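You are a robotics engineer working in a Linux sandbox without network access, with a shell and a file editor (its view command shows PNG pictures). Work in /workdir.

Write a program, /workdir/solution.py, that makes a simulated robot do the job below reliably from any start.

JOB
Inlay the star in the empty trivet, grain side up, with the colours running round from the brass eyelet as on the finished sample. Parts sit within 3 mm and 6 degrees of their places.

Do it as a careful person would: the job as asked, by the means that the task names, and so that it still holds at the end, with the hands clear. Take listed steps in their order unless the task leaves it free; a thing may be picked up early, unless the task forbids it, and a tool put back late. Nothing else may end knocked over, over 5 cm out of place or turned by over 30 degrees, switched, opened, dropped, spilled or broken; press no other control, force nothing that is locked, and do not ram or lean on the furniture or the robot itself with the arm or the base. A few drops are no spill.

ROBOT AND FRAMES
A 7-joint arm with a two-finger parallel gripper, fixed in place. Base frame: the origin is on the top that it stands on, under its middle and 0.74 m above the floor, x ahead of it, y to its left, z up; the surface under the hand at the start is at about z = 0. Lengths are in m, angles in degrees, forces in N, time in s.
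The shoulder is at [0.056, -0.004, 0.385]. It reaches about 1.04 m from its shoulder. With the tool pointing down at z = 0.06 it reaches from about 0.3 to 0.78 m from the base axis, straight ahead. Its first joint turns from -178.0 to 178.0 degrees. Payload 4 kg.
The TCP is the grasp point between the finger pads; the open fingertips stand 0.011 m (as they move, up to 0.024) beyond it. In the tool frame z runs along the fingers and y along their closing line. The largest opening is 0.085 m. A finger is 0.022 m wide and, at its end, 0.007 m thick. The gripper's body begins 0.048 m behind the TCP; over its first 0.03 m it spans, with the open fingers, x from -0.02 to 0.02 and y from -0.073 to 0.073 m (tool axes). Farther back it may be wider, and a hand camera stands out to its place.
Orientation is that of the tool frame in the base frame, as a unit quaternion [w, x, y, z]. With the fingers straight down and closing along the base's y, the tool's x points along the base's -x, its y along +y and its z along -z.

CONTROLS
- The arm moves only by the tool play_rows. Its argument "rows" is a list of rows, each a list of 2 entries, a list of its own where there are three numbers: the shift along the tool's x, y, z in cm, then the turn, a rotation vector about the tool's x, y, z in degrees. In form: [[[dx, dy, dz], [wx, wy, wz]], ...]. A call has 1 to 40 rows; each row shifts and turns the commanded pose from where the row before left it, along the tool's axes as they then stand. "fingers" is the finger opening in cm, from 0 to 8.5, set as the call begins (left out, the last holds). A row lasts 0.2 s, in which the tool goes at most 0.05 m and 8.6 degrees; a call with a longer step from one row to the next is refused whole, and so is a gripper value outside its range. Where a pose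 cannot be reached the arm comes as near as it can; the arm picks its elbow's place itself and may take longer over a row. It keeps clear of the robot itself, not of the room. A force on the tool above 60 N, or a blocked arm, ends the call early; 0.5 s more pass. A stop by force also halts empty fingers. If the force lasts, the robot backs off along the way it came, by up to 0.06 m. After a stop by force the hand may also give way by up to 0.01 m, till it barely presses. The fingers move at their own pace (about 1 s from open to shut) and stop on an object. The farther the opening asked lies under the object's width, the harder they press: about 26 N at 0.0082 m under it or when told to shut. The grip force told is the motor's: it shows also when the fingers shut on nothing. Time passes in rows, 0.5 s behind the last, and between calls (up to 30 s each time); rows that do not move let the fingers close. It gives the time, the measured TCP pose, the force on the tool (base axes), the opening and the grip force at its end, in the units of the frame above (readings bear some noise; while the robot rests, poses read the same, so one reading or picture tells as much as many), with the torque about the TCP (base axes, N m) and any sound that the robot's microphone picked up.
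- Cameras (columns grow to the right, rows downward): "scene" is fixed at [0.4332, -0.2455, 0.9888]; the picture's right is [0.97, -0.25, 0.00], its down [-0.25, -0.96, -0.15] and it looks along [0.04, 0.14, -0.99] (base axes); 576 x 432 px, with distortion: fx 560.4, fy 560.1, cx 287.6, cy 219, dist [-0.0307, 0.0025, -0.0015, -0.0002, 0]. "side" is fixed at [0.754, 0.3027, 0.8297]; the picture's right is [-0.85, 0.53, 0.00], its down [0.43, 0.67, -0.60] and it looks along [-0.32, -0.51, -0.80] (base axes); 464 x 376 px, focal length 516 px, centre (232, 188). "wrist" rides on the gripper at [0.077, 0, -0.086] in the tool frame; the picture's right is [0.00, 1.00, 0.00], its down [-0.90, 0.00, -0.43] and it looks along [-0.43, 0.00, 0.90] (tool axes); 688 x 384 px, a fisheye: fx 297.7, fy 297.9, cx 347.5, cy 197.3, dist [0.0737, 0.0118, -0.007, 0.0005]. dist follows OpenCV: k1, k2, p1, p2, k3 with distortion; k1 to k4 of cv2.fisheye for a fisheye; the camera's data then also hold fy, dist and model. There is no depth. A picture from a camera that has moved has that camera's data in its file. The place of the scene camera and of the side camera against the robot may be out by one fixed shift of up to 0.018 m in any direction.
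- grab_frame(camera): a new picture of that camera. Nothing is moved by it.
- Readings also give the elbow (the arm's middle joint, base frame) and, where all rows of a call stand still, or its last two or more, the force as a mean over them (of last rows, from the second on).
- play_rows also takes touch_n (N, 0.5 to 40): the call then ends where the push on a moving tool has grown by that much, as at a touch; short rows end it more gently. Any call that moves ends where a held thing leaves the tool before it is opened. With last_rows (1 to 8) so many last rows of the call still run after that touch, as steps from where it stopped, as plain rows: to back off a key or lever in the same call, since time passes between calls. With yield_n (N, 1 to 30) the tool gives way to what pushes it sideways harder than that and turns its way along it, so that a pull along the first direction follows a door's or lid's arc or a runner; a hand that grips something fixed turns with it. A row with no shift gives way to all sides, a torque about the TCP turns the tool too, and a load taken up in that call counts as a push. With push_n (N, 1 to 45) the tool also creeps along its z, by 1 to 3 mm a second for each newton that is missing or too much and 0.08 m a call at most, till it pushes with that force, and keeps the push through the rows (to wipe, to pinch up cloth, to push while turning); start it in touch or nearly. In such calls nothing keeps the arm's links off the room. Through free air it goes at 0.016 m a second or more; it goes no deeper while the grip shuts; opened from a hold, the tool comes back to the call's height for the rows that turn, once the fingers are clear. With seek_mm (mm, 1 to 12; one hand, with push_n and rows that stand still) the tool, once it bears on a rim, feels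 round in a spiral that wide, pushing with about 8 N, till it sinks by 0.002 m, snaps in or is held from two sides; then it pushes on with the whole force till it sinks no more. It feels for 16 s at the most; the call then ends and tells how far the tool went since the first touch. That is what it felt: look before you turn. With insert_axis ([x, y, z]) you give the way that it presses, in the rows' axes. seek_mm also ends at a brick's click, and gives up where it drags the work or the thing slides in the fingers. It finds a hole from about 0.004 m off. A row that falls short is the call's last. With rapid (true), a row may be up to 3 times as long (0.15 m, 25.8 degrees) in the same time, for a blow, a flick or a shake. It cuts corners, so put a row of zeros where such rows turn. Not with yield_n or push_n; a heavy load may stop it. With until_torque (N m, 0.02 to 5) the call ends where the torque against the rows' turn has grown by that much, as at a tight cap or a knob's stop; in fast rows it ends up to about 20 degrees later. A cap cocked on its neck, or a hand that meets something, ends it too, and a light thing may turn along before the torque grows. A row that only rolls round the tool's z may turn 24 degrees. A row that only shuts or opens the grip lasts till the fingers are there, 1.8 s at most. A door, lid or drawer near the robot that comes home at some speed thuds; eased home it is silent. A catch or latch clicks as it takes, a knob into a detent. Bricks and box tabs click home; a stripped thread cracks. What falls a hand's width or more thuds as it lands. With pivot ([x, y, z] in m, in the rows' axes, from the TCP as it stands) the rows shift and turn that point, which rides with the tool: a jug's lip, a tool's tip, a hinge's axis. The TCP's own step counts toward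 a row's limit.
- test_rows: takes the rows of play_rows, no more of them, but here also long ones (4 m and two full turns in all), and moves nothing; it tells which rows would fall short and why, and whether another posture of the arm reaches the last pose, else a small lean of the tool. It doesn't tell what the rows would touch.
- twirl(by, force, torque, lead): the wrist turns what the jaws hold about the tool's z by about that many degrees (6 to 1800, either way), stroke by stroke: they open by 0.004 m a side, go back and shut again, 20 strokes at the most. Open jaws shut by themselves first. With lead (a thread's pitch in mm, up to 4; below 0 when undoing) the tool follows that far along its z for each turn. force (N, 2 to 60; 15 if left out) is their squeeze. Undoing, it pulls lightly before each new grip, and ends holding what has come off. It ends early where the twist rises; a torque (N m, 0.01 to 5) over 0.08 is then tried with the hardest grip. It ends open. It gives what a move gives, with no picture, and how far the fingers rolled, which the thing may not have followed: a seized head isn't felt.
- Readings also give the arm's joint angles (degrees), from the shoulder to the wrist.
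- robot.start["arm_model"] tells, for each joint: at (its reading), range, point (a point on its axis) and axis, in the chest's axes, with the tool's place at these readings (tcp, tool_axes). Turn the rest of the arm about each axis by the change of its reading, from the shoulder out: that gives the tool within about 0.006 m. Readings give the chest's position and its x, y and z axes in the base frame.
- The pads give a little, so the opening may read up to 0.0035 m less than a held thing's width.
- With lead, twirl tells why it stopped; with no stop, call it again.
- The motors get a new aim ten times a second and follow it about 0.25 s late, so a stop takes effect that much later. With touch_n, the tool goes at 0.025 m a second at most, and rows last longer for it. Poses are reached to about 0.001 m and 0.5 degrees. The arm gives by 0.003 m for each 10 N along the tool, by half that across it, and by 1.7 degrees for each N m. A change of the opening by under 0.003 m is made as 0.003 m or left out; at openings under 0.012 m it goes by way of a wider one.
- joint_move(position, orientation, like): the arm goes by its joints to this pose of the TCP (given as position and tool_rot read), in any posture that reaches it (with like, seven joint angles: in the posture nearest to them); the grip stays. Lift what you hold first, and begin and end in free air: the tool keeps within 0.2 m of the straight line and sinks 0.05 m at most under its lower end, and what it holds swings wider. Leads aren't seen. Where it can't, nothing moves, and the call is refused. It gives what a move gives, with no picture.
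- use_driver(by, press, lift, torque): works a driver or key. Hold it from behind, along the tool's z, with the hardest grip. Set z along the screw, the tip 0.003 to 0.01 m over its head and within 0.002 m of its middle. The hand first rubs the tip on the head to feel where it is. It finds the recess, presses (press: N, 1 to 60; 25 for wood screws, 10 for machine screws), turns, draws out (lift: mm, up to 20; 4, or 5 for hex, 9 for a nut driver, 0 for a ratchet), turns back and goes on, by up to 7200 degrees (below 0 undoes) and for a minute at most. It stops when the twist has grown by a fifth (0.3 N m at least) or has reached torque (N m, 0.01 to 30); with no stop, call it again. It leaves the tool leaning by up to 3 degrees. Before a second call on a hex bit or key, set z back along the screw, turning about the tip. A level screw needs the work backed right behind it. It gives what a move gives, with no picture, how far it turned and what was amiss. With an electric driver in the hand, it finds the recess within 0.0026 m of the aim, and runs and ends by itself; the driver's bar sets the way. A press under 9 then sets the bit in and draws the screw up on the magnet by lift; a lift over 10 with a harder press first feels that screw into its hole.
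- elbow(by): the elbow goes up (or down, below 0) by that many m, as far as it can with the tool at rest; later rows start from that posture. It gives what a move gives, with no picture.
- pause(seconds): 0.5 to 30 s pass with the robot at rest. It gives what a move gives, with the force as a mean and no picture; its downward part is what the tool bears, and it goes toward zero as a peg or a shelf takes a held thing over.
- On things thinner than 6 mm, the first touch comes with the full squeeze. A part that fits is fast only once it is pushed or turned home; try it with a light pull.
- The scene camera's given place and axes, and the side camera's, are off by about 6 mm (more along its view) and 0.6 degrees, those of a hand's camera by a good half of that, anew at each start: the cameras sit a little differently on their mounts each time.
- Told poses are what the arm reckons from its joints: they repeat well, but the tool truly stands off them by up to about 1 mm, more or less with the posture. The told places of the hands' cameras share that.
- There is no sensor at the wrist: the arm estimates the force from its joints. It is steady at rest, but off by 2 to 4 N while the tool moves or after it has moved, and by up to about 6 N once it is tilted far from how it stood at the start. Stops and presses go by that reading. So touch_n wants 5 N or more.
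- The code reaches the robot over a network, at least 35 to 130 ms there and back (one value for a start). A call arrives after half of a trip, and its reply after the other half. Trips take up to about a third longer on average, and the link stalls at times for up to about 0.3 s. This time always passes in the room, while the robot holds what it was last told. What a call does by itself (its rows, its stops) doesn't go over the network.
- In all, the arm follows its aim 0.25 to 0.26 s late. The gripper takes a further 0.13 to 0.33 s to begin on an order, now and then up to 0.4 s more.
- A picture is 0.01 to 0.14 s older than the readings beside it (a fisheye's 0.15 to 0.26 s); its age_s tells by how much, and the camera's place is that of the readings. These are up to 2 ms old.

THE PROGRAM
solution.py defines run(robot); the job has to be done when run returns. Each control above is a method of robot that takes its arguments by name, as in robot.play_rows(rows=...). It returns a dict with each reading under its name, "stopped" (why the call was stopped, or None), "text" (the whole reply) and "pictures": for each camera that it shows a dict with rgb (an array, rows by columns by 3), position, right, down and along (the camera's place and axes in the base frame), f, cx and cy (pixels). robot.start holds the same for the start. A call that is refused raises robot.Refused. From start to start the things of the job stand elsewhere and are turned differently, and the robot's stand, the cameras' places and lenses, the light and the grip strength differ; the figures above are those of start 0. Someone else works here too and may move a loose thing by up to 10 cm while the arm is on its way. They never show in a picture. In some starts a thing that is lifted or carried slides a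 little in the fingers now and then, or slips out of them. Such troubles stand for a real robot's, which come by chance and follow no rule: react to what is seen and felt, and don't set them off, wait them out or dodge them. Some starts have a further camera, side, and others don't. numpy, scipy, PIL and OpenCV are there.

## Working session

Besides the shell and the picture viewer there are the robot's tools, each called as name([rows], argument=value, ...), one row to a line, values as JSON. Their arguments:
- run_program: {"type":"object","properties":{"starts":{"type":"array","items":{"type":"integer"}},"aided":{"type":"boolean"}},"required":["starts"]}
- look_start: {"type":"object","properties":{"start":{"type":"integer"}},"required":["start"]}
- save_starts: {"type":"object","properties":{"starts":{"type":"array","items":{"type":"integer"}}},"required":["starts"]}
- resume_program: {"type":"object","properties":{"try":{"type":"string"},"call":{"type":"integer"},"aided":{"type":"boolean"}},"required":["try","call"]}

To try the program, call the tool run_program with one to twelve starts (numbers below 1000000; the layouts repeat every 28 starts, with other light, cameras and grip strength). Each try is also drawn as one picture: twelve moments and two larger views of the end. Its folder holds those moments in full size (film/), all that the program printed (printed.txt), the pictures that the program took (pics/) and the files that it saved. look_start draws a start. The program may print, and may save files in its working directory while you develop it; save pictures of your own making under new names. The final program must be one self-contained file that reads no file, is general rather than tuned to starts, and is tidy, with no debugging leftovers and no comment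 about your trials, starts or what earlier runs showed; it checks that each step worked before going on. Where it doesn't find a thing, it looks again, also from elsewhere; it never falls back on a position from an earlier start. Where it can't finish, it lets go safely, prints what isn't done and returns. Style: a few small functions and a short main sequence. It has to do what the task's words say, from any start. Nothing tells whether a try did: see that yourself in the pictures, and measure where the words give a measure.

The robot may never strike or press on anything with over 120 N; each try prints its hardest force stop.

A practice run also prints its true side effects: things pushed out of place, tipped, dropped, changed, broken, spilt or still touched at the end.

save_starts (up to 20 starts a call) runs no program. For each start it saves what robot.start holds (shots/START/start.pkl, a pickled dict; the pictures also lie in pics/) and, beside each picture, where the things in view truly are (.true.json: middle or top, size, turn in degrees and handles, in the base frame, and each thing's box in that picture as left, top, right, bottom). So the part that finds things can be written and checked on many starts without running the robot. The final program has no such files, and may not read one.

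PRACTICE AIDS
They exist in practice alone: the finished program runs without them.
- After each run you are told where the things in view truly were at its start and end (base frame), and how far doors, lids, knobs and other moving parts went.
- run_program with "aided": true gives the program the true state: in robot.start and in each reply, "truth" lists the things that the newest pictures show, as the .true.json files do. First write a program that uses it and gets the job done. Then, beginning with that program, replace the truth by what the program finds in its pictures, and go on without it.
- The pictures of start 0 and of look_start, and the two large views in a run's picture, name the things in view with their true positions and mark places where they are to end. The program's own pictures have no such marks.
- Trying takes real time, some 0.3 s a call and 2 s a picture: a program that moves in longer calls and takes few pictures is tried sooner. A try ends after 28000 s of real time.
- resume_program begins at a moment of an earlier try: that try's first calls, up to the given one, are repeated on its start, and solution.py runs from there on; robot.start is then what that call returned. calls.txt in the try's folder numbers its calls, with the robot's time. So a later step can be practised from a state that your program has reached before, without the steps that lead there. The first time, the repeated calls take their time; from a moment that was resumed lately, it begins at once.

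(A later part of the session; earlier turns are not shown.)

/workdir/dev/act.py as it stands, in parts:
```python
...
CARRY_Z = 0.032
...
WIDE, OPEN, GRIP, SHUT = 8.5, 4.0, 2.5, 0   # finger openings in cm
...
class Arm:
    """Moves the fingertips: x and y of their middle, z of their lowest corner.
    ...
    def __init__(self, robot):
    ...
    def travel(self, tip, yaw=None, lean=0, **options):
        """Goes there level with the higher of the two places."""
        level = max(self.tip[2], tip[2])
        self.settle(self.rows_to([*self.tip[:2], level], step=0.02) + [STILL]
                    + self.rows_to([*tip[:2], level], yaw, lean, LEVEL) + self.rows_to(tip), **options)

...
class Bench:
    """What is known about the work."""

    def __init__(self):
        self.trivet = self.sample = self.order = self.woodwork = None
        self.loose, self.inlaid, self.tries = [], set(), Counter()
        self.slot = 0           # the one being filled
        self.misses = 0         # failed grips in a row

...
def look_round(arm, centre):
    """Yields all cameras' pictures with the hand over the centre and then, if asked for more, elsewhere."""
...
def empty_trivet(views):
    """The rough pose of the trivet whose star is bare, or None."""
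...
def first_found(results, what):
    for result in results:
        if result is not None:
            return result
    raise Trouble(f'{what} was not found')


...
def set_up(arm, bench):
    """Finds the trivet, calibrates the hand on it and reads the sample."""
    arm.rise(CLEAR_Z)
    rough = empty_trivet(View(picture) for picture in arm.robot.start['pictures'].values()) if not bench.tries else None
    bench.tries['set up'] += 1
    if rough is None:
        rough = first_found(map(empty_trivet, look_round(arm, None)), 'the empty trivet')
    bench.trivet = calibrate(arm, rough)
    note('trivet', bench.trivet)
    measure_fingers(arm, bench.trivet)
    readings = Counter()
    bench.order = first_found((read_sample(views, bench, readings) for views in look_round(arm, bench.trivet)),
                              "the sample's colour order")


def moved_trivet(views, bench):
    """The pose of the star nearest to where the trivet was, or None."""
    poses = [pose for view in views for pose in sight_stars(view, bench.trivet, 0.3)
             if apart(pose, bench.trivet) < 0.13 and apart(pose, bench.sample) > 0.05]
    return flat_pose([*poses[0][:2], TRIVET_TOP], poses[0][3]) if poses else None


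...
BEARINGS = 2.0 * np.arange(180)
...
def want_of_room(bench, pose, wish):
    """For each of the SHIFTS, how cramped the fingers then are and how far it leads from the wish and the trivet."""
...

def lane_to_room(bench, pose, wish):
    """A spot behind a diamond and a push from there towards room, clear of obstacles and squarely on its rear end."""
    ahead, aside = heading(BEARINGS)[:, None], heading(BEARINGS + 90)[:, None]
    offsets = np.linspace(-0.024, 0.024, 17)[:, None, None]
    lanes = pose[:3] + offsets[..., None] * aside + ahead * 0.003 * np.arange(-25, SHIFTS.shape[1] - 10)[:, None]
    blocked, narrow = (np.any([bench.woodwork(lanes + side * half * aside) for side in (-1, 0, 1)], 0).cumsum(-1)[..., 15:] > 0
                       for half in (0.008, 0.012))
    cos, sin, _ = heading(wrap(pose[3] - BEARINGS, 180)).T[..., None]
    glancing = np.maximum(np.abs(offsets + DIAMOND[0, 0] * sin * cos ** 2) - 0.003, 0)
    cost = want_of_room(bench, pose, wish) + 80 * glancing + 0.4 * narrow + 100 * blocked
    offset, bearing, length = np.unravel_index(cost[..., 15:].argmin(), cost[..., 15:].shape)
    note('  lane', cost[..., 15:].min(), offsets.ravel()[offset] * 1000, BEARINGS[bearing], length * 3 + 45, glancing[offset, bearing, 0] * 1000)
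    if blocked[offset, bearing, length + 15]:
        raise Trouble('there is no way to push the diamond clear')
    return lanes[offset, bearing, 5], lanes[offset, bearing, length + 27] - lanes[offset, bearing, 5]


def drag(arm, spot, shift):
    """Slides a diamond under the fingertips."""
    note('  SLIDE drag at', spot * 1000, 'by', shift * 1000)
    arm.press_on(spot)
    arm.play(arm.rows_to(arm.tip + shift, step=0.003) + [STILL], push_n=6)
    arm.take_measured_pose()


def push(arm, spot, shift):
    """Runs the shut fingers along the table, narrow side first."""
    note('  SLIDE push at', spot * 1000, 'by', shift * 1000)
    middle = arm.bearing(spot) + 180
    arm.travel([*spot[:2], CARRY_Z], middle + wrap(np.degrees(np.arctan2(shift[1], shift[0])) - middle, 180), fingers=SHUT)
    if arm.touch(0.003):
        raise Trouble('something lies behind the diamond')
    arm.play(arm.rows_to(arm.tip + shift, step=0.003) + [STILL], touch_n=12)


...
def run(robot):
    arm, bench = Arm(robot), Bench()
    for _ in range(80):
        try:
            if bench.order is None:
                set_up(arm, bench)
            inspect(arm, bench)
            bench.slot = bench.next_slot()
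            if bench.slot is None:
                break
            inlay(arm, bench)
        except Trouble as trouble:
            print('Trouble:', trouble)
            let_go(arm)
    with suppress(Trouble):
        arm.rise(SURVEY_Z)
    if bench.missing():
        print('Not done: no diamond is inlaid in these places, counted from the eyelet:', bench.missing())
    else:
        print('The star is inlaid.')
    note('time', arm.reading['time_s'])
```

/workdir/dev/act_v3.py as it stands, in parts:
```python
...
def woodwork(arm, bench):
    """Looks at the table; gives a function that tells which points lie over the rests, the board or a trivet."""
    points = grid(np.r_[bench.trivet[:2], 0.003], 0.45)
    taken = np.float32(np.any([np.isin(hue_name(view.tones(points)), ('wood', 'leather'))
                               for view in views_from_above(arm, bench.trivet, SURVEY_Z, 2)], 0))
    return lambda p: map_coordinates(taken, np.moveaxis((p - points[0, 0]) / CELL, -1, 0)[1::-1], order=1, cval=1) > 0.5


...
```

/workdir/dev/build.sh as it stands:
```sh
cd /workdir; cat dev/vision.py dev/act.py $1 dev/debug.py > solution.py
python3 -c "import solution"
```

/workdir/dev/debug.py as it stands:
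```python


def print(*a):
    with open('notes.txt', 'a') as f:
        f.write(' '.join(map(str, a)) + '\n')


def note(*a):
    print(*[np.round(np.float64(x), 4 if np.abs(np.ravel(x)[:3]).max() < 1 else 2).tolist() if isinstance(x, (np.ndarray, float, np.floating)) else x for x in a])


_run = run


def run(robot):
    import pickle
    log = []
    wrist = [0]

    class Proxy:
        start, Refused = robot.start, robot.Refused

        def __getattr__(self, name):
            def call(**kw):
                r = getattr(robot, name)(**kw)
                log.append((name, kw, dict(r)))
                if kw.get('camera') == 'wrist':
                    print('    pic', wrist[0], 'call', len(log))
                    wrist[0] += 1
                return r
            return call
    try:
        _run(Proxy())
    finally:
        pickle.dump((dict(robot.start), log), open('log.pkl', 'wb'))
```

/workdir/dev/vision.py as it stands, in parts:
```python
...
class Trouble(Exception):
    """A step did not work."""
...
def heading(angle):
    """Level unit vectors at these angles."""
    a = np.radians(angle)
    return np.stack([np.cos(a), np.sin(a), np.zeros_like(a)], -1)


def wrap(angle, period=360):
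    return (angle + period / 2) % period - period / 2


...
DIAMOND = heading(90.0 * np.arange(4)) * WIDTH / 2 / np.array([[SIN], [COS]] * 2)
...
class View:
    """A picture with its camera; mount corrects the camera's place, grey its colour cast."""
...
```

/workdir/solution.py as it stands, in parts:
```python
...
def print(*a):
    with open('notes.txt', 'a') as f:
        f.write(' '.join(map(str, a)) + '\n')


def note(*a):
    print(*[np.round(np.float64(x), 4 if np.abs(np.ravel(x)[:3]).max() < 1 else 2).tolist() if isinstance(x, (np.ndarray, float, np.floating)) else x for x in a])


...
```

```bash
cd /workdir && sed -n 305,405p dev/act.py
```

```text
                                    if apart(pose, bench.trivet) > TRIVET_RADIUS]
        for seen in find_diamonds(view, bench.trivet[:3], 0.45):
            if (bench.is_inlaid(seen) or np.linalg.norm(seen.pose[:2]) < NEAREST
                    or any(apart(seen.pose, pose) < 0.09 for pose in samples)):
                continue
            for i, known in enumerate(bench.loose):
                if known.colour == seen.colour and apart(known.pose, seen.pose) < 0.03:
                    bench.loose[i] = known._replace(score=known.score + seen.score)
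                    break
            else:
                bench.loose.append(seen)
    for p in bench.loose * bool(views): note('  ', p.colour, p.pose[:3], p.pose[3], p.score)


def loose_diamond(views, bench, colour):
    """The loose diamond of this colour that lies nearest to the trivet, or None."""
    note_loose(views, bench)
    count = sum(bench.order[slot] == colour for slot in bench.missing())
    pieces = sorted((p for p in bench.loose if p.colour == colour and p.score > 0.3), key=lambda p: -p.score)
    return min(pieces[:count], key=lambda p: apart(p.pose, bench.trivet), default=None)


def map_woodwork(views, centre):
    """A function that tells which points of the table lie under the rests, the board or a trivet."""
    points = grid(np.r_[centre[:2], 0.003], 0.45)
    taken = np.float32(np.any([woody(view, points) for view in views], 0))
    return lambda p: map_coordinates(taken, np.moveaxis((p - points[0, 0]) / CELL, -1, 0)[1::-1], order=1, cval=1) > 0.5


def view_of_star(arm, bench):
    """A picture from just over the trivet and the trivet's pose in it; a moved trivet is looked for."""
    for _ in range(2):
        arm.travel([*(bench.trivet[:3] + 0.025 * heading(arm.yaw))[:2], INSPECT_Z], fingers=WIDE)
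        view = arm.look()
        trivet = fit_star(view, bench.trivet)
        if trivet is not None:
            bench.trivet = flat_pose([*trivet[:2], TRIVET_TOP], trivet[3])
            return view, trivet
        bench.trivet = first_found((moved_trivet(views, bench) for views in look_round(arm, bench.trivet)), 'the trivet')
    raise Trouble('the star was not seen clearly')


def laid_pose(view, place, colour):
    """The pose of the diamond of this colour that lies about in that place of the star, or None."""
    if colour_at(view, place) != colour:
        return None
    pose = fit_diamond(view, colour, place, [0.003, 0.003, 0, 3, 0, 0], (0.006, 0.003, 0.002), wall=0)
    note('  LAID', colour, None if pose is None else np.r_[(pose - place)[:2] @ axes_of(place)[:2, :2] * 1000, (pose - place)[3]])
    return pose


def seat(arm, bench, slot, pose, place):
    """Slides a diamond into its point under the fingertips, in a small circle if it stands proud.

    It counts as inlaid if it lay flush with the rim."""
    proud = arm.press_on(pose) - place[2]
    note('  FLUSH' if abs(proud) < 0.0015 else '  PROUD', proud * 1000)
    if -0.0015 < proud < THICKNESS + 0.002:
        rows = []
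        for turn in [0] if proud < 0.0015 else range(180, 541, 45):
            rows += arm.rows_to([*(place[:3] + 0.003 * heading(place[3] + turn))[:2], arm.tip[2]], step=0.0015)
        arm.play(rows + [STILL])
    arm.rise(CARRY_Z)
    if abs(proud) < 0.0015:
        bench.inlaid.add(slot)


def inspect(arm, bench):
    """Checks the star by sight and seats the diamonds that lie only about in their places.

    A stray diamond may hide inlaid ones, so while there is one these are doubted only where the floor shows."""
    for last in (False, False, False, True):
        view, trivet = view_of_star(arm, bench)
        unseated, stray = [], any(bench.tries[slot] for slot in bench.missing())
        for slot in range(8):
            place = slot_pose(trivet, slot)
            if stray and slot in bench.inlaid and woody(view, placed(place, 0.85 * FACE)).mean() < 0.1:
                continue
            pose = laid_pose(view, place, bench.order[slot])
            if pose is None or apart(pose, place) > 0.0022 or abs(pose[3] - place[3]) > 4:
                bench.inlaid.discard(slot)
            if pose is not None and slot not in bench.inlaid:
                unseated.append((slot, pose, place))
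        if last or not unseated:
            return
        seat(arm, bench, *unseated[0])


# ---------------------------------------------------------------- a diamond that has slipped

BEARINGS = 2.0 * np.arange(180)
SHIFTS = heading(BEARINGS)[:, None] * 0.003 * np.arange(75)[:, None]


def tilt_of(pose):
    """The tilt about x and y of a diamond that clearly slopes; level for any other."""
    tilt = np.degrees(np.cross([0, 0, 1], axes_of(pose)[:, 2])[:2])
    return tilt if np.linalg.norm(tilt) > 7 else LEVEL


def on_rim(bench, pose):
```

```bash
cd /workdir/dev && python3 summ.py 18 18 170 | head -70
```

```text
== 018_start2 ['The star is inlaid.', 'time 1900.9'] lean [] down [-0.1, 0.2, 0.3, 0.6, 0.2, 0.3, 0.4, 0.4] looks 19
   0 | L0,9,266,69,0 | p17 PUSH [574,192,12][-6,-90,0]
   1 | L1,15,180,180,0 | p33 PUSH [536,360,14][-201,0,0]
   2 | L1,15,354,165,0 | p48 PUSH [351,379,12][185,-19,0] | L0,-9,92,45,0 | p53 PUSH [581,308,9][-2,66,0]
   3 | L1,15,98,45,0 | p69 PUSH [577,144,9][-9,65,0] | p74 DRAG [571,255,6][7,-201,0]
   4 | L0,18,12,90,0 | p90 PUSH [418,365,12][109,23,0] | p95 DRAG [559,367,6][8,13,0]
   5 | p110 DRAG [572,348,6][4,11,0]
   7 | L0,15,14,45,0 | p136 PUSH [327,364,11][64,16,0] | L0,9,4,45,0 | p141 PUSH [361,378,12][66,5,0] | L0,6,12,45,0 | p146 PUSH [397,364,13][65,14,0] | L0,9,4,45,0 | p151 P
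== 018_start22 ['The star is inlaid.', 'time 2574.6'] lean ['3'] down [-0.0, 0.7, 0.4, 0.2, 0.3, 0.4, 0.6, -0.1] looks 20
   0 | L1,-6,228,78,15 | p19 PUSH [606,-207,9][-66,-74,0] | L1,12,254,45,1 | p24 PUSH [582,-246,10][-18,-63,0] | L0,-3,136,45,0 | p29 PUSH [593,-382,10][-47,46,0]
   1 | L0,18,328,102,0 | p45 PUSH [575,9,12][104,-65,0] | p50 !r8: SLIP
   2 | L0,9,312,159,0 | p66 PUSH [548,48,11][120,-134,0] | p71 DRAG [662,-43,6][26,-29,0]
   3 | L0,18,234,150,0 | p88 PUSH [650,-154,13][-101,-138,0]
   4 | p104 DRAG [648,-28,6][40,-45,0] | p109 !r3: SLIP | L0,12,308,45,0 | p114 PUSH [634,-25,12][41,-52,0] | p119 DRAG [693,-105,6][-2,24,0] | p124 !r5: SLIP | p129 DRAG [6
   5 | L1,0,312,45,0 | p149 PUSH [623,-38,12][44,-49,0] | L0,15,232,219,0 | p154 PUSH [735,-72,11][-148,-189,0] | p159 DRAG [602,-281,6][-8,26,0]
   6 | L0,15,244,78,0 | p174 PUSH [707,-84,10][-43,-89,0]
   7 | L0,15,326,162,0 | p189 PUSH [525,61,11][152,-102,0] | L1,12,114,45,0 | p194 PUSH [698,-140,11][-27,60,0] | L0,-3,320,45,0 | p199 PUSH [608,-21,12][51,-42,0] | L1,6,11
== 018_start26 ['The star is inlaid.', 'time 1859.5'] lean [] down [-0.1, 0.2, 1.1, 1.0, 0.7, 0.4, 0.6, 1.1] looks 19
   0 | L1,-9,320,45,0 | p19 PUSH [482,-270,10][51,-42,0] | L0,18,62,135,0 | p24 PUSH [516,-367,11][73,138,0] | p29 DRAG [607,-204,6][-52,-77,0]
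   1 | L0,12,312,102,0 | p44 PUSH [594,8,11][82,-91,0] | p49 !r9: SLIP
   2 | L0,12,316,159,0 | p66 PUSH [547,45,12][129,-125,0] | p71 DRAG [702,-73,6][-1,-9,0]
   3 | L0,15,234,111,0 | p87 PUSH [627,-178,11][-78,-107,0]
   4 | p102 DRAG [650,-36,6][49,-44,0]
   5 | L0,12,232,222,0 | p117 PUSH [725,-79,11][-150,-191,0] | p122 DRAG [596,-285,6][-26,7,0]
   6 | p137 DRAG [649,-171,6][-24,-42,0]
   7 | L0,12,130,87,0 | p152 PUSH [612,-25,9][-69,83,0]
== 018_start4 ['The star is inlaid.', 'time 2379.1'] lean [] down [0.8, 0.4, 0.5, 0.5, 0.2, 0.5, -0.1, 0.2] looks 19
   0 | L0,6,214,54,0 | p19 PUSH [512,-234,13][-62,-42,0]
   1 | L1,9,318,96,3 | p34 PUSH [519,-3,12][87,-78,0]
   2 | L1,12,318,165,1 | p49 PUSH [472,47,13][138,-124,0]
   3 | L1,3,26,45,0 | p64 PUSH [476,-259,10][59,29,0] | L1,18,56,108,0 | p69 PUSH [519,-241,10][72,107,0] | p74 DRAG [626,-110,6][-7,-9,0] | p79 DRAG [620,-118,6][23,28,0] |
   5 | p117 DRAG [629,-118,6][10,28,0] | p123 miss z6 t[3,2] up3 | p128 DRAG [641,-93,6][5,11,0] | p133 DRAG [645,-84,6][0,12,0] | p138 miss z6 t[3,-1] up3 | p143 miss z6 t[
   6 | p163 DRAG [644,-39,6][-1,-27,0] | p173 DRAG [588,-66,6][17,12,0]
   7 | L0,18,330,111,0 | p188 PUSH [453,60,11][114,-66,0]
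```

```bash
cd /workdir && sed -i "s/^MODES = .*/MODES = ['any', 'turn', 'trivet']/" dev/drop.py && sh dev/build.sh dev/drop.py
```

```text
(no output)
```

run_program(starts=[1,9,17])

```text
start 1: the program ran to its end; ended at 1243 s after 590 calls; force stops 0; side effects: none; picture: runs/019_start1/film.png
truly, at the start (base frame, m): leather diamond middle [0.613, -0.257, 0.016], turned 25.0 degrees; leather diamond middle [0.627, 0.083, 0.016], turned 113.0 degrees; leather diamond middle [0.741, -0.116, 0.016], turned 25.0 degrees; leather diamond middle [0.745, 0.06, 0.016], turned 113.0 degrees; leather diamond middle [0.674, 0.13, 0.016], turned 113.0 degrees; leather diamond middle [0.677, -0.186, 0.016], turned 25.0 degrees; leather diamond middle [0.699, 0.013, 0.016], turned 113.0 degrees; leather diamond middle [0.549, -0.327, 0.016], turned 25.0 degrees; leather trivet middle [0.541, -0.074, 0.013], turned 45.0 degrees; long inlay rest middle [0.645, -0.221, 0.007], turned 48.0 degrees; short inlay rest middle [0.686, 0.071, 0.007], turned 45.0 degrees; finished sample middle [0.396, 0.188, 0.005], turned 45.0 degrees; cap nut middle [0.23, -0.199, 0.01], turned -45.0 degrees; leather washer middle [0.185, -0.153, 0.004], turned -135.0 degrees
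truly, at the end (base frame, m): leather diamond middle [0.559, -0.116, 0.015], turned 113.0 degrees; leather diamond middle [0.559, -0.032, 0.015], turned 68.0 degrees; leather diamond middle [0.584, -0.057, 0.015], turned 23.0 degrees; leather diamond middle [0.501, -0.058, 0.015], turned 158.0 degrees; leather diamond middle [0.525, -0.032, 0.015], turned 113.0 degrees; leather diamond middle [0.525, -0.116, 0.015], turned 67.0 degrees; leather diamond middle [0.501, -0.092, 0.015], turned 22.0 degrees; leather diamond middle [0.584, -0.092, 0.015], turned 158.0 degrees; leather trivet middle [0.542, -0.074, 0.013], turned 45.0 degrees; short inlay rest middle [0.684, 0.075, 0.007], turned 45.0 degrees; long inlay rest middle [0.648, -0.222, 0.007], turned 47.0 degrees; finished sample middle [0.396, 0.188, 0.005], turned 45.0 degrees; cap nut middle [0.23, -0.199, 0.01], turned -45.0 degrees

start 9: the program ran to its end; ended at 1101 s after 531 calls; force stops 0; side effects: none; picture: runs/019_start9/film.png
truly, at the start (base frame, m): leather diamond middle [0.656, -0.207, 0.016], turned 16.0 degrees; leather diamond middle [0.634, 0.078, 0.016], turned 114.0 degrees; leather diamond middle [0.804, -0.089, 0.016], turned 16.0 degrees; leather diamond middle [0.752, 0.058, 0.016], turned 114.0 degrees; leather diamond middle [0.679, 0.126, 0.016], turned 114.0 degrees; leather diamond middle [0.73, -0.148, 0.016], turned 16.0 degrees; leather diamond middle [0.707, 0.01, 0.016], turned 114.0 degrees; leather diamond middle [0.581, -0.267, 0.016], turned 16.0 degrees; short inlay rest middle [0.693, 0.068, 0.007], turned 47.0 degrees; leather trivet middle [0.541, -0.074, 0.013], turned 45.0 degrees; finished sample middle [0.43, 0.165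, 0.005], turned 50.0 degrees; long inlay rest middle [0.693, -0.178, 0.007], turned 39.0 degrees
truly, at the end (base frame, m): leather diamond middle [0.559, -0.116, 0.015], turned 113.0 degrees; leather diamond middle [0.524, -0.116, 0.015], turned -112.0 degrees; leather diamond middle [0.584, -0.056, 0.015], turned -157.0 degrees; leather diamond middle [0.584, -0.091, 0.015], turned 158.0 degrees; leather diamond middle [0.525, -0.032, 0.015], turned 113.0 degrees; leather diamond middle [0.559, -0.033, 0.015], turned 68.0 degrees; leather diamond middle [0.5, -0.091, 0.015], turned -157.0 degrees; leather diamond middle [0.5, -0.056, 0.015], turned -22.0 degrees; leather trivet middle [0.542, -0.074, 0.013], turned 45.0 degrees; short inlay rest middle [0.693, 0.068, 0.007], turned 47.0 degrees; long inlay rest middle [0.695, -0.179, 0.007], turned 39.0 degrees; finished sample middle [0.43, 0.165, 0.005], turned 50.0 degrees; cap nut middle [0.23, -0.199, 0.01], turned -45.0 degrees

start 17: the program ran to its end; ended at 1272 s after 585 calls; force stops 0; side effects: none; picture: runs/019_start17/film.png
truly, at the start (base frame, m): leather diamond middle [0.615, 0.338, 0.016], turned 63.0 degrees; leather diamond middle [0.386, 0.501, 0.016], turned 159.0 degrees; leather diamond middle [0.629, 0.528, 0.016], turned 63.0 degrees; leather diamond middle [0.484, 0.57, 0.016], turned 159.0 degrees; leather diamond middle [0.384, 0.567, 0.016], turned 159.0 degrees; leather diamond middle [0.622, 0.433, 0.016], turned 63.0 degrees; leather diamond middle [0.486, 0.504, 0.016], turned 159.0 degrees; leather diamond middle [0.608, 0.244, 0.016], turned 63.0 degrees; leather trivet middle [0.435, 0.33, 0.013], turned 90.0 degrees; finished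 sample middle [0.167, 0.473, 0.005], turned 99.0 degrees; cap nut middle [0.303, 0.022, 0.01], turned 0.0 degrees; leather washer middle [0.239, 0.022, 0.004], turned -90.0 degrees; short inlay rest middle [0.435, 0.535, 0.007], turned 92.0 degrees
truly, at the end (base frame, m): leather diamond middle [0.478, 0.313, 0.015], turned 158.0 degrees; leather diamond middle [0.419, 0.372, 0.015], turned 112.0 degrees; leather diamond middle [0.454, 0.373, 0.015], turned 67.0 degrees; leather diamond middle [0.478, 0.347, 0.015], turned -158.0 degrees; leather diamond middle [0.394, 0.348, 0.015], turned 157.0 degrees; leather diamond middle [0.453, 0.289, 0.015], turned -67.0 degrees; leather diamond middle [0.418, 0.288, 0.015], turned -112.0 degrees; leather diamond middle [0.394, 0.313, 0.015], turned 22.0 degrees; leather trivet middle [0.436, 0.33, 0.013], turned 90.0 degrees; short inlay rest middle [0.442, 0.539, 0.007], turned 92.0 degrees; long inlay rest middle [0.62, 0.387, 0.007], turned 86.0 degrees; finished sample middle [0.159, 0.471, 0.005], turned 97.0 degrees; cap nut middle [0.303, 0.022, 0.01], turned 0.0 degrees
```

```bash
cd /workdir/dev && python3 summ.py 19 19 200 | head -40
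```

```text
== 019_start1 ['The star is inlaid.', 'time 1243.0'] lean [] down [0.2, 0.3, 1.5, 0.2, 0.5, 0.3, 1.3] looks 15
   0 | p12 !r8: SLIP | p17 !r5: SLIP | p22 DRAG [550,-6,25][3,9,0]
   1 | p37 DRAG [513,-60,27][-10,0,0]
   3 | p63 DRAG [549,-137,25][3,-16,0]
   5 | L0,9,44,72,0 | p88 PUSH [661,-139,9][67,65,0] | p93 DRAG [749,-47,6][20,-6,0]
   7 | p114 PROUD 6 | p115 PROUD 5
== 019_start17 ['The star is inlaid.', 'time 1272.2'] lean ['2', '15'] down [-0.3, 0.8, 0.1, 0.6, 0.6, 0.1, 0.5, 0.5] looks 20
   0 | p21 DRAG [470,278,28][0,-22,0]
   1 | L0,15,178,177,0 | p36 PUSH [542,463,13][-198,7,0] | L2,6,74,45,7 | p41 PUSH [300,434,17][18,63,0] | L0,-9,284,69,0 | p46 PUSH [297,592,12][22,-87,0] | L0,-12,258,162,1 | p51 PUSH [317,537,12][-38,
== 019_start9 ['The star is inlaid.', 'time 1101.0'] lean ['10'] down [-0.2, 1.0, 0.8, 0.8, 0.5, 0.2, 1.1, 1.9] looks 16
   0 | p19 DRAG [475,-59,24][-21,8,0]
   1 | p34 DRAG [477,-78,26][-14,-2,0]
   2 | p49 DRAG [534,-76,28][-26,5,0]
   6 | p89 !r8: SLIP
```

View /workdir/runs/019_start17/film.png

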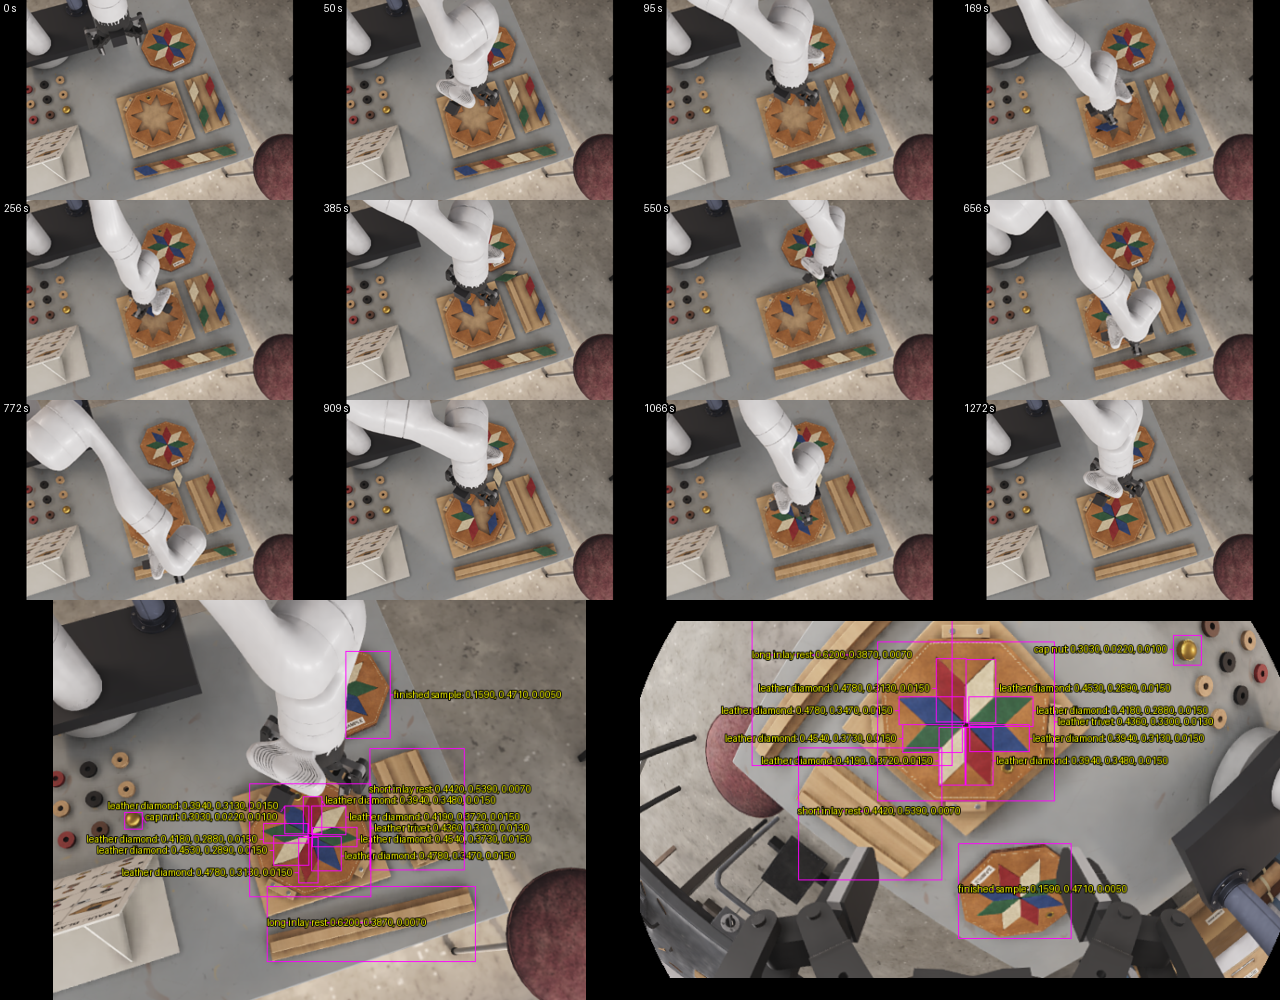

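```bash
cd /workdir && cp dev/act.py dev/act_v4.py && cp dev/vision.py dev/vision_v4.py && cat > dev/final.py <<'EOF'
"""Builds solution.py without the note() lines."""
import ast
src = open('/workdir/dev/vision.py').read() + open('/workdir/dev/act.py').read()
lines = [l for l in src.split('\n') if not (l.strip().startswith('note(') or ': note(' in l)]
out = '\n'.join(lines)
ast.parse(out)
open('/workdir/solution.py', 'w').write(out)
print(len(lines), 'lines;', 'long:', [(i + 1, len(l)) for i, l in enumerate(lines) if len(l) > 120])
EOF
python3 dev/final.py; python3 -m pyflakes solution.py 2>&1 | head; grep -n "note(" solution.py; awk 'length>120{print NR": "$0}' solution.py
```

```text
1010 lines; long: [(652, 121), (791, 127), (812, 123)]
python3.13: No module named pyflakes
652:         bench.trivet = first_found((moved_trivet(views, bench) for views in look_round(arm, bench.trivet)), 'the trivet')
791:     blocked, narrow = (np.any([bench.woodwork(lanes + side * half * aside) for side in (-1, 0, 1)], 0).cumsum(-1)[..., 15:] > 0
812:     arm.travel([*spot[:2], CARRY_Z], middle + wrap(np.degrees(np.arctan2(shift[1], shift[0])) - middle, 180), fingers=SHUT)
```

```bash
cd /workdir && python3 - <<'EOF'
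p='dev/act.py'
s=open(p).read()
def rep(a,b):
    global s
    assert s.count(a)==1,(s.count(a),a)
    s=s.replace(a,b)

# start pictures are used once
rep('''    def __init__(self):
        self.trivet = self.sample = self.order = self.woodwork = None
''','''    def __init__(self, first_views):
        self.first_views = first_views
        self.trivet = self.sample = self.order = self.woodwork = None
''')
rep('''    rough = empty_trivet(View(picture) for picture in arm.robot.start['pictures'].values()) if not bench.tries else None
    bench.tries['set up'] += 1
    if rough is None:
        rough = first_found(map(empty_trivet, look_round(arm, None)), 'the empty trivet')
''','''    at_hand, bench.first_views = bench.first_views, []
    rough = first_found(map(empty_trivet, chain([at_hand], look_round(arm, None))), 'the empty trivet')
''')
rep('''    arm, bench = Arm(robot), Bench()
''','''    arm, bench = Arm(robot), Bench([View(picture) for picture in robot.start['pictures'].values()])
''')
rep('''        bench.trivet = first_found((moved_trivet(views, bench) for views in look_round(arm, bench.trivet)), 'the trivet')
''','''        sightings = (moved_trivet(views, bench) for views in look_round(arm, bench.trivet))
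        bench.trivet = first_found(sightings, 'the trivet')
''')
rep('''BEARINGS = 2.0 * np.arange(180)
SHIFTS = heading(BEARINGS)[:, None] * 0.003 * np.arange(75)[:, None]
''','''BEARINGS, LENGTHS = 2.0 * np.arange(180), 0.003 * np.arange(75)
SHIFTS = heading(BEARINGS)[:, None] * LENGTHS[:, None]      # all the ways to slide a diamond
''')
a=s.index('def lane_to_room'); b=s.index('def drag(')
s=s[:a]+'''def lane_to_room(bench, pose, wish):
    """A spot behind a diamond and a push from there towards room, clear of obstacles and squarely on its rear end."""
    ahead, aside = heading(BEARINGS)[:, None], heading(BEARINGS + 90)[:, None]
    offsets = np.linspace(-0.024, 0.024, 17)[:, None, None]
    lanes = pose[:3] + offsets[..., None] * aside
    run_up = np.linspace(-0.045, -0.003, 15)
    track = lanes + ahead * (np.r_[run_up, LENGTHS] - 0.03)[:, None]

    def blocked(half_width):
        met = np.any([bench.woodwork(track + side * half_width * aside) for side in (-1, 0, 1)], 0)
        return met.cumsum(-1)[..., len(run_up):] > 0

    cos, sin, _ = heading(wrap(pose[3] - BEARINGS, 180)).T[..., None]
    glancing = np.maximum(np.abs(offsets + DIAMOND[0, 0] * sin * cos ** 2) - 0.003, 0)
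    cost = want_of_room(bench, pose, wish) + 80 * glancing + 0.4 * blocked(0.012)
    cost[blocked(0.008) | (LENGTHS < 0.044)] = np.inf
    if np.isinf(cost.min()):
        raise Trouble('there is no way to push the diamond clear')
    offset, bearing, length = np.unravel_index(cost.argmin(), cost.shape)
    note('  lane', cost.min(), offsets.ravel()[offset] * 1000, BEARINGS[bearing], length * 3, glancing[offset, bearing, 0] * 1000)
    return lanes[offset, bearing, 0] - 0.06 * ahead[bearing, 0], (LENGTHS[length] + 0.021) * ahead[bearing, 0]


'''+s[b:]
rep('''    middle = arm.bearing(spot) + 180
    arm.travel([*spot[:2], CARRY_Z], middle + wrap(np.degrees(np.arctan2(shift[1], shift[0])) - middle, 180), fingers=SHUT)
''','''    middle, direction = arm.bearing(spot) + 180, np.degrees(np.arctan2(shift[1], shift[0]))
    arm.travel([*spot[:2], CARRY_Z], middle + wrap(direction - middle, 180), fingers=SHUT)
''')
open(p,'w').write(s)
EOF
cat > /tmp/eq.py <<'EOF'
import numpy as np, types
def load(act):
    m=types.ModuleType('m'); m.note=lambda *a:None
    exec(open('/workdir/dev/vision.py').read()+open(act).read(), m.__dict__); return m
A,B=load('/workdir/dev/act_v4.py'),load('/workdir/dev/act.py')
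rng=np.random.default_rng(0)
for i in range(6):
    wood=lambda p:((np.abs(p[...,0]-.5)<.115)&(np.abs(p[...,1])<.115))|((np.abs(p[...,0]-.5)<.1)&(np.abs(p[...,1]-.2)<.04))
    pose=np.array([.5+rng.uniform(-.08,.08),.1375+rng.uniform(-.01,.01),.011,rng.uniform(-40,40),5,0])
    out=[]
    for m in (A,B):
        b=m.Bench() if m is A else m.Bench([])
        b.trivet=np.array([.5,0,.018,0,0,0]); b.woodwork=wood
        try: out.append(np.round(np.r_[m.lane_to_room(b,pose,np.zeros(3))],4))
        except m.Trouble as t: out.append(str(t))
    print(out)
EOF
python3 /tmp/eq.py; python3 dev/final.py
python3 - <<'EOF'
import ast,re
src=open('/workdir/solution.py').read()
t=ast.parse(src)
names=set()
for n in ast.walk(t):
    if isinstance(n,(ast.FunctionDef,ast.ClassDef)): names.add(n.name)
    if isinstance(n,ast.Name) and isinstance(n.ctx,ast.Store): names.add(n.id)
    if isinstance(n,ast.alias): names.add(n.asname or n.name)
print('used once:',[n for n in names if len(re.findall(r'\b'+n+r'\b',src))<2])
for f in ast.walk(t):
    if isinstance(f,ast.FunctionDef):
        st={n.id for n in ast.walk(f) if isinstance(n,ast.Name) and isinstance(n.ctx,ast.Store)}|{a.arg for a in f.args.args}
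        ld={n.id for n in ast.walk(f) if isinstance(n,ast.Name) and isinstance(n.ctx,ast.Load)}
        if st-ld-{'_','self'}: print(f.name, st-ld)
print(sorted(((f.end_lineno-f.lineno+1,f.name) for f in ast.walk(t) if isinstance(f,ast.FunctionDef)),reverse=True)[:6])
EOF
```

```text
[array([0.4619, 0.1479, 0.011 , 0.147 , 0.    , 0.    ]), array([0.4619, 0.1479, 0.011 , 0.147 , 0.    , 0.    ])]
[array([0.3626, 0.1288, 0.011 , 0.231 , 0.    , 0.    ]), array([0.3626, 0.1288, 0.011 , 0.231 , 0.    , 0.    ])]
[array([ 0.4568,  0.1424,  0.011 ,  0.1372, -0.0144,  0.    ]), array([ 0.4568,  0.1424,  0.011 ,  0.1372, -0.0144,  0.    ])]
[array([ 0.6291,  0.1267,  0.011 , -0.2249,  0.0079,  0.    ]), array([ 0.6291,  0.1267,  0.011 , -0.2249,  0.0079,  0.    ])]
[array([ 0.6172,  0.1432,  0.011 , -0.216 ,  0.    ,  0.    ]), array([ 0.6172,  0.1432,  0.011 , -0.216 ,  0.    ,  0.    ])]
[array([ 0.5082,  0.146 ,  0.011 , -0.1047, -0.0073,  0.    ]), array([ 0.5081,  0.1478,  0.011 , -0.105 ,  0.    ,  0.    ])]
1016 lines; long: []
used once: []
[(22, 'calibrate'), (20, 'run'), (20, 'lane_to_room'), (20, 'find_edges'), (19, 'inspect'), (19, 'choose_grip')]
```

run_program(starts=[24,27,1003,20417,355,70001])

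```text
start 24: the program ran to its end; ended at 791 s after 398 calls; force stops 0; side effects: none; picture: runs/020_start24/film.png
truly, at the start (base frame, m): leather diamond middle [0.562, -0.313, 0.016], turned 23.0 degrees; leather diamond middle [0.575, 0.009, 0.016], turned 118.0 degrees; leather diamond middle [0.694, -0.177, 0.016], turned 23.0 degrees; leather diamond middle [0.694, -0.005, 0.016], turned 118.0 degrees; leather diamond middle [0.617, 0.059, 0.016], turned 118.0 degrees; leather diamond middle [0.628, -0.245, 0.016], turned 23.0 degrees; leather diamond middle [0.652, -0.055, 0.016], turned 118.0 degrees; leather diamond middle [0.496, -0.382, 0.016], turned 23.0 degrees; finished sample middle [0.377, 0.161, 0.005], turned 41.0 degrees; short inlay rest middle [0.634, 0.002, 0.007], turned 50.0 degrees; leather trivet middle [0.47, -0.145, 0.013], turned 45.0 degrees
truly, at the end (base frame, m): leather diamond middle [0.488, -0.187, 0.015], turned 113.0 degrees; leather diamond middle [0.455, -0.185, 0.015], turned -113.0 degrees; leather diamond middle [0.513, -0.128, 0.015], turned 23.0 degrees; leather diamond middle [0.513, -0.163, 0.015], turned 157.0 degrees; leather diamond middle [0.454, -0.104, 0.015], turned 113.0 degrees; leather diamond middle [0.489, -0.103, 0.015], turned 68.0 degrees; leather diamond middle [0.429, -0.163, 0.015], turned -157.0 degrees; leather diamond middle [0.43, -0.128, 0.015], turned -22.0 degrees; leather trivet middle [0.471, -0.145, 0.013], turned 45.0 degrees; long inlay rest middle [0.597, -0.28, 0.007], turned 46.0 degrees; short inlay rest middle [0.636, 0.002, 0.007], turned 50.0 degrees; finished sample middle [0.377, 0.161, 0.005], turned 41.0 degrees; cap nut middle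 [0.159, -0.269, 0.01], turned -45.0 degrees
Trouble: stopped in row 4: the held thing left the tool; the commanded pose is now the measured one
Trouble: the green diamond could not be gripped where it lay
Trouble: stopped in row 11: the held thing left the tool; the commanded pose is now the measured one
Trouble: the blue diamond could not be gripped where it lay
Trouble: stopped in row 1: the held thing left the tool; the commanded pose is now the measured one
The star is inlaid.

start 27: the program ran to its end; ended at 1546 s after 658 calls; force stops 0; side effects: none; picture: runs/020_start27/film.png
truly, at the start (base frame, m): leather diamond middle [0.604, -0.27, 0.016], turned 24.0 degrees; leather diamond middle [0.573, 0.022, 0.016], turned 116.0 degrees; leather diamond middle [0.735, -0.132, 0.016], turned 24.0 degrees; leather diamond middle [0.691, 0.005, 0.016], turned 116.0 degrees; leather diamond middle [0.617, 0.072, 0.016], turned 116.0 degrees; leather diamond middle [0.67, -0.201, 0.016], turned 24.0 degrees; leather diamond middle [0.647, -0.044, 0.016], turned 116.0 degrees; leather diamond middle [0.539, -0.339, 0.016], turned 24.0 degrees; leather trivet middle [0.47, -0.145, 0.013], turned 45.0 degrees; cap nut middle [0.159, -0.269, 0.01], turned -45.0 degrees; long inlay rest middle [0.637, -0.235, 0.007], turned 46.0 degrees; leaflet middle [0.148, -0.515, 0.133], turned -135.0 degrees; leather washer middle [0.114, -0.315, 0.004], turned -135.0 degrees; leather washer middle [0.114, -0.224, 0.004], turned -135.0 degrees; leather washer middle [0.069, -0.269, 0.004], turned -135.0 degrees; leather washer middle [0.069, -0.36, 0.004], turned -135.0 degrees
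truly, at the end (base frame, m): leather diamond middle [0.488, -0.186, 0.015], turned 112.0 degrees; leather diamond middle [0.454, -0.187, 0.015], turned -113.0 degrees; leather diamond middle [0.513, -0.128, 0.015], turned 23.0 degrees; leather diamond middle [0.512, -0.162, 0.015], turned -22.0 degrees; leather diamond middle [0.596, 0.049, 0.008], turned 114.0 degrees; leather diamond middle [0.488, -0.103, 0.015], turned 67.0 degrees; leather diamond middle [0.43, -0.162, 0.015], turned -158.0 degrees; leather diamond middle [0.429, -0.127, 0.015], turned -22.0 degrees; leather trivet middle [0.471, -0.145, 0.013], turned 45.0 degrees; long inlay rest middle [0.638, -0.236, 0.007], turned 46.0 degrees; short inlay rest middle [0.634, 0.014, 0.007], turned 48.0 degrees; finished sample middle [0.341, 0.122, 0.005], turned 75.0 degrees; cap nut middle [0.159, -0.269, 0.01], turned -45.0 degrees
Trouble: stopped in row 8: the held thing left the tool; the commanded pose is now the measured one
Trouble: stopped in row 4: the held thing left the tool; the commanded pose is now the measured one
Trouble: there is no way to push the diamond clear
Trouble: there is no way to push the diamond clear
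Trouble: there is no way to push the diamond clear
Trouble: there is no way to push the diamond clear
Trouble: the red diamond could not be gripped where it lay
Trouble: there is no way to push the diamond clear
Trouble: there is no way to push the diamond clear
Trouble: there is no way to push the diamond clear
Trouble: there is no way to push the diamond clear
Trouble: there is no way to push the diamond clear
Trouble: the red diamond could not be gripped where it lay
Trouble: there is no way to push the diamond clear
Trouble: there is no way to push the diamond clear
Trouble: there is no way to push the diamond clear
Trouble: there is no way to push the diamond clear
Trouble: there is no way to push the diamond clear
Trouble: the red diamond could not be gripped where it lay
Trouble: there is no way to push the diamond clear
Trouble: there is no way to push the diamond clear
Not done: no diamond is inlaid in these places, counted from the eyelet: [7]

start 1003: the program ran to its end; ended at 620 s after 322 calls; force stops 0; side effects: none; picture: runs/020_start1003/film.png
truly, at the start (base frame, m): leather diamond middle [0.519, -0.355, 0.016], turned 27.0 degrees; leather diamond middle [0.572, 0.006, 0.016], turned 117.0 degrees; leather diamond middle [0.643, -0.211, 0.016], turned 27.0 degrees; leather diamond middle [0.691, -0.009, 0.016], turned 117.0 degrees; leather diamond middle [0.615, 0.056, 0.016], turned 117.0 degrees; leather diamond middle [0.581, -0.283, 0.016], turned 27.0 degrees; leather diamond middle [0.648, -0.059, 0.016], turned 117.0 degrees; leather diamond middle [0.457, -0.427, 0.016], turned 27.0 degrees; leaflet middle [0.148, -0.515, 0.133], turned -135.0 degrees; cap nut middle [0.159, -0.269, 0.01], turned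 -45.0 degrees; leather washer middle [0.114, -0.315, 0.004], turned -135.0 degrees; leather washer middle [0.069, -0.36, 0.004], turned -135.0 degrees; leather washer middle [0.114, -0.224, 0.004], turned -135.0 degrees; leather washer middle [0.069, -0.269, 0.004], turned -135.0 degrees; leather washer middle [0.023, -0.315, 0.004], turned -135.0 degrees; leather washer middle [0.023, -0.405, 0.004], turned -135.0 degrees
truly, at the end (base frame, m): leather diamond middle [0.489, -0.187, 0.015], turned 112.0 degrees; leather diamond middle [0.489, -0.103, 0.015], turned 68.0 degrees; leather diamond middle [0.429, -0.163, 0.015], turned -157.0 degrees; leather diamond middle [0.43, -0.129, 0.015], turned 158.0 degrees; leather diamond middle [0.454, -0.103, 0.015], turned 112.0 degrees; leather diamond middle [0.454, -0.186, 0.015], turned 68.0 degrees; leather diamond middle [0.513, -0.128, 0.015], turned 23.0 degrees; leather diamond middle [0.513, -0.162, 0.015], turned 157.0 degrees; leather trivet middle [0.471, -0.146, 0.013], turned 45.0 degrees; short inlay rest middle [0.632, -0.002, 0.007], turned 50.0 degrees; long inlay rest middle [0.551, -0.32, 0.007], turned 49.0 degrees; finished sample middle [0.352, 0.126, 0.005], turned 18.0 degrees; cap nut middle [0.159, -0.269, 0.01], turned -45.0 degrees
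Trouble: stopped in row 21: the held thing left the tool; the commanded pose is now the measured one
Trouble: stopped in row 30: the held thing left the tool; the commanded pose is now the measured one
Trouble: the green diamond could not be gripped where it lay
The star is inlaid.

start 20417: the program ran to its end; ended at 733 s after 370 calls; force stops 0; side effects: none; picture: runs/020_start20417/film.png
truly, at the start (base frame, m): leather diamond middle [0.591, -0.27, 0.016], turned 24.0 degrees; leather diamond middle [0.594, 0.033, 0.016], turned 117.0 degrees; leather diamond middle [0.722, -0.132, 0.016], turned 24.0 degrees; leather diamond middle [0.713, 0.017, 0.016], turned 117.0 degrees; leather diamond middle [0.637, 0.083, 0.016], turned 117.0 degrees; leather diamond middle [0.657, -0.201, 0.016], turned 24.0 degrees; leather diamond middle [0.669, -0.033, 0.016], turned 117.0 degrees; leather diamond middle [0.526, -0.339, 0.016], turned 24.0 degrees; leather trivet middle [0.506, -0.109, 0.013], turned 45.0 degrees; short inlay rest middle [0.653, 0.025, 0.007], turned 49.0 degrees; long inlay rest middle [0.624, -0.236, 0.007], turned 46.0 degrees; finished sample middle [0.396, 0.133, 0.005], turned 37.0 degrees
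truly, at the end (base frame, m): leather diamond middle [0.523, -0.152, 0.015], turned 112.0 degrees; leather diamond middle [0.489, -0.152, 0.015], turned -113.0 degrees; leather diamond middle [0.548, -0.093, 0.015], turned 22.0 degrees; leather diamond middle [0.547, -0.128, 0.015], turned 157.0 degrees; leather diamond middle [0.49, -0.068, 0.015], turned 112.0 degrees; leather diamond middle [0.524, -0.068, 0.015], turned 67.0 degrees; leather diamond middle [0.464, -0.127, 0.015], turned -158.0 degrees; leather diamond middle [0.465, -0.093, 0.015], turned -23.0 degrees; leather trivet middle [0.506, -0.11, 0.013], turned 45.0 degrees; short inlay rest middle [0.659, 0.026, 0.007], turned 50.0 degrees; long inlay rest middle [0.626, -0.236, 0.007], turned 46.0 degrees; finished sample middle [0.396, 0.133, 0.005], turned 37.0 degrees; cap nut middle [0.195, -0.234, 0.01], turned -45.0 degrees
Trouble: the blue diamond could not be gripped where it lay
Trouble: stopped in row 9: the held thing left the tool; the commanded pose is now the measured one
Trouble: the green diamond could not be gripped where it lay
Trouble: stopped in row 2: the held thing left the tool; the commanded pose is now the measured one
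The star is inlaid.

start 355: the program ran to its end; ended at 479 s after 266 calls; force stops 0; side effects: none; picture: runs/020_start355/film.png
truly, at the start (base frame, m): leather diamond middle [0.582, -0.321, 0.016], turned 23.0 degrees; leather diamond middle [0.563, 0.021, 0.016], turned 109.0 degrees; leather diamond middle [0.716, -0.186, 0.016], turned 23.0 degrees; leather diamond middle [0.678, -0.011, 0.016], turned 109.0 degrees; leather diamond middle [0.613, 0.065, 0.016], turned 109.0 degrees; leather diamond middle [0.649, -0.254, 0.016], turned 23.0 degrees; leather diamond middle [0.629, -0.054, 0.016], turned 109.0 degrees; leather diamond middle [0.515, -0.388, 0.016], turned 23.0 degrees; short inlay rest middle [0.621, 0.005, 0.007], turned 41.0 degrees; finished sample middle [0.328, 0.12, 0.005], turned 81.0 degrees; leather trivet middle [0.47, -0.145, 0.013], turned 45.0 degrees
truly, at the end (base frame, m): leather diamond middle [0.489, -0.188, 0.015], turned 113.0 degrees; leather diamond middle [0.454, -0.188, 0.015], turned -113.0 degrees; leather diamond middle [0.513, -0.128, 0.015], turned 22.0 degrees; leather diamond middle [0.429, -0.128, 0.015], turned 158.0 degrees; leather diamond middle [0.454, -0.104, 0.015], turned 113.0 degrees; leather diamond middle [0.489, -0.103, 0.015], turned 67.0 degrees; leather diamond middle [0.43, -0.163, 0.015], turned 22.0 degrees; leather diamond middle [0.513, -0.162, 0.015], turned 158.0 degrees; leather trivet middle [0.471, -0.146, 0.013], turned 45.0 degrees; short inlay rest middle [0.621, 0.005, 0.007], turned 41.0 degrees; long inlay rest middle [0.617, -0.288, 0.007], turned 45.0 degrees; finished sample middle [0.328, 0.12, 0.005], turned 81.0 degrees; cap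 nut middle [0.159, -0.269, 0.01], turned -45.0 degrees
The star is inlaid.

start 70001: the program ran to its end; ended at 466 s after 260 calls; force stops 0; side effects: none; picture: runs/020_start70001/film.png
truly, at the start (base frame, m): leather diamond middle [0.613, -0.257, 0.016], turned 25.0 degrees; leather diamond middle [0.627, 0.083, 0.016], turned 113.0 degrees; leather diamond middle [0.741, -0.116, 0.016], turned 25.0 degrees; leather diamond middle [0.745, 0.06, 0.016], turned 113.0 degrees; leather diamond middle [0.674, 0.13, 0.016], turned 113.0 degrees; leather diamond middle [0.677, -0.186, 0.016], turned 25.0 degrees; leather diamond middle [0.699, 0.013, 0.016], turned 113.0 degrees; leather diamond middle [0.549, -0.327, 0.016], turned 25.0 degrees; leather trivet middle [0.541, -0.074, 0.013], turned 45.0 degrees; short inlay rest middle [0.686, 0.071, 0.007], turned 45.0 degrees; long inlay rest middle [0.645, -0.221, 0.007], turned 48.0 degrees; finished sample middle [0.396, 0.188, 0.005], turned 45.0 degrees
truly, at the end (base frame, m): leather diamond middle [0.559, -0.116, 0.015], turned 113.0 degrees; leather diamond middle [0.559, -0.032, 0.015], turned 67.0 degrees; leather diamond middle [0.584, -0.057, 0.015], turned 22.0 degrees; leather diamond middle [0.5, -0.057, 0.015], turned 157.0 degrees; leather diamond middle [0.525, -0.033, 0.015], turned 113.0 degrees; leather diamond middle [0.524, -0.117, 0.015], turned -112.0 degrees; leather diamond middle [0.5, -0.092, 0.015], turned -157.0 degrees; leather diamond middle [0.584, -0.091, 0.015], turned 158.0 degrees; leather trivet middle [0.542, -0.074, 0.013], turned 45.0 degrees; short inlay rest middle [0.687, 0.072, 0.007], turned 45.0 degrees; long inlay rest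 middle [0.646, -0.222, 0.007], turned 48.0 degrees; finished sample middle [0.396, 0.188, 0.005], turned 45.0 degrees; cap nut middle [0.23, -0.199, 0.01], turned -45.0 degrees
The star is inlaid.
```

```bash
cd /workdir && ls runs/020_start27 runs/020_start27/pics | head -20; ls runs/020_start27/pics | wc -l; sed -n 236,300p runs/020_start27/calls.txt | cut -c1-150
```

```text
runs/020_start27:
calls.txt
film
film.png
pics
printed.txt
solution.py

runs/020_start27/pics:
000_scene.json
000_scene.png
000_side.json
000_side.png
000_wrist.json
000_wrist.png
004_wrist.json
004_wrist.png
007_wrist.json
007_wrist.png
009_wrist.json
396
236 458.9 s play_rows
237 460.0 s pause
238 461.8 s play_rows
239 462.6 s play_rows
240 465.0 s play_rows
241 465.1 s grab_frame
242 467.5 s play_rows
243 469.6 s play_rows
244 470.6 s play_rows
245 474.4 s play_rows
246 474.5 s grab_frame
247 476.1 s play_rows
248 476.2 s grab_frame
249 478.3 s play_rows
250 479.7 s play_rows
251 480.4 s play_rows
252 483.2 s play_rows
253 485.7 s play_rows
254 486.8 s pause
255 488.6 s play_rows
256 489.8 s play_rows
257 490.8 s play_rows
258 493.6 s play_rows
259 493.7 s grab_frame
260 497.7 s play_rows
261 499.9 s play_rows
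262 499.9 s grab_frame
263 502.3 s play_rows
264 505.1 s play_rows
265 506.2 s pause
266 508.0 s play_rows
267 508.8 s play_rows
268 511.0 s play_rows
269 511.1 s grab_frame
270 513.5 s play_rows
271 515.6 s play_rows
272 516.6 s play_rows
273 518.0 s play_rows
274 519.0 s pause
275 520.4 s play_rows
276 522.0 s play_rows
277 525.8 s play_rows
278 525.9 s grab_frame
279 529.7 s play_rows
280 529.8 s grab_frame
281 536.4 s play_rows
282 536.5 s grab_frame
283 536.6 s grab_frame
284 536.8 s grab_frame
285 556.5 s play_rows
286 558.8 s play_rows
287 558.9 s grab_frame
288 561.4 s play_rows
289 564.6 s play_rows
290 565.7 s pause
291 567.5 s play_rows
292 568.3 s play_rows
293 570.7 s play_rows
294 571.0 s grab_frame
295 574.8 s play_rows
296 579.1 s play_rows
297 579.2 s grab_frame
298 584.5 s play_rows
299 584.5 s grab_frame
300 591.2 s play_rows
```

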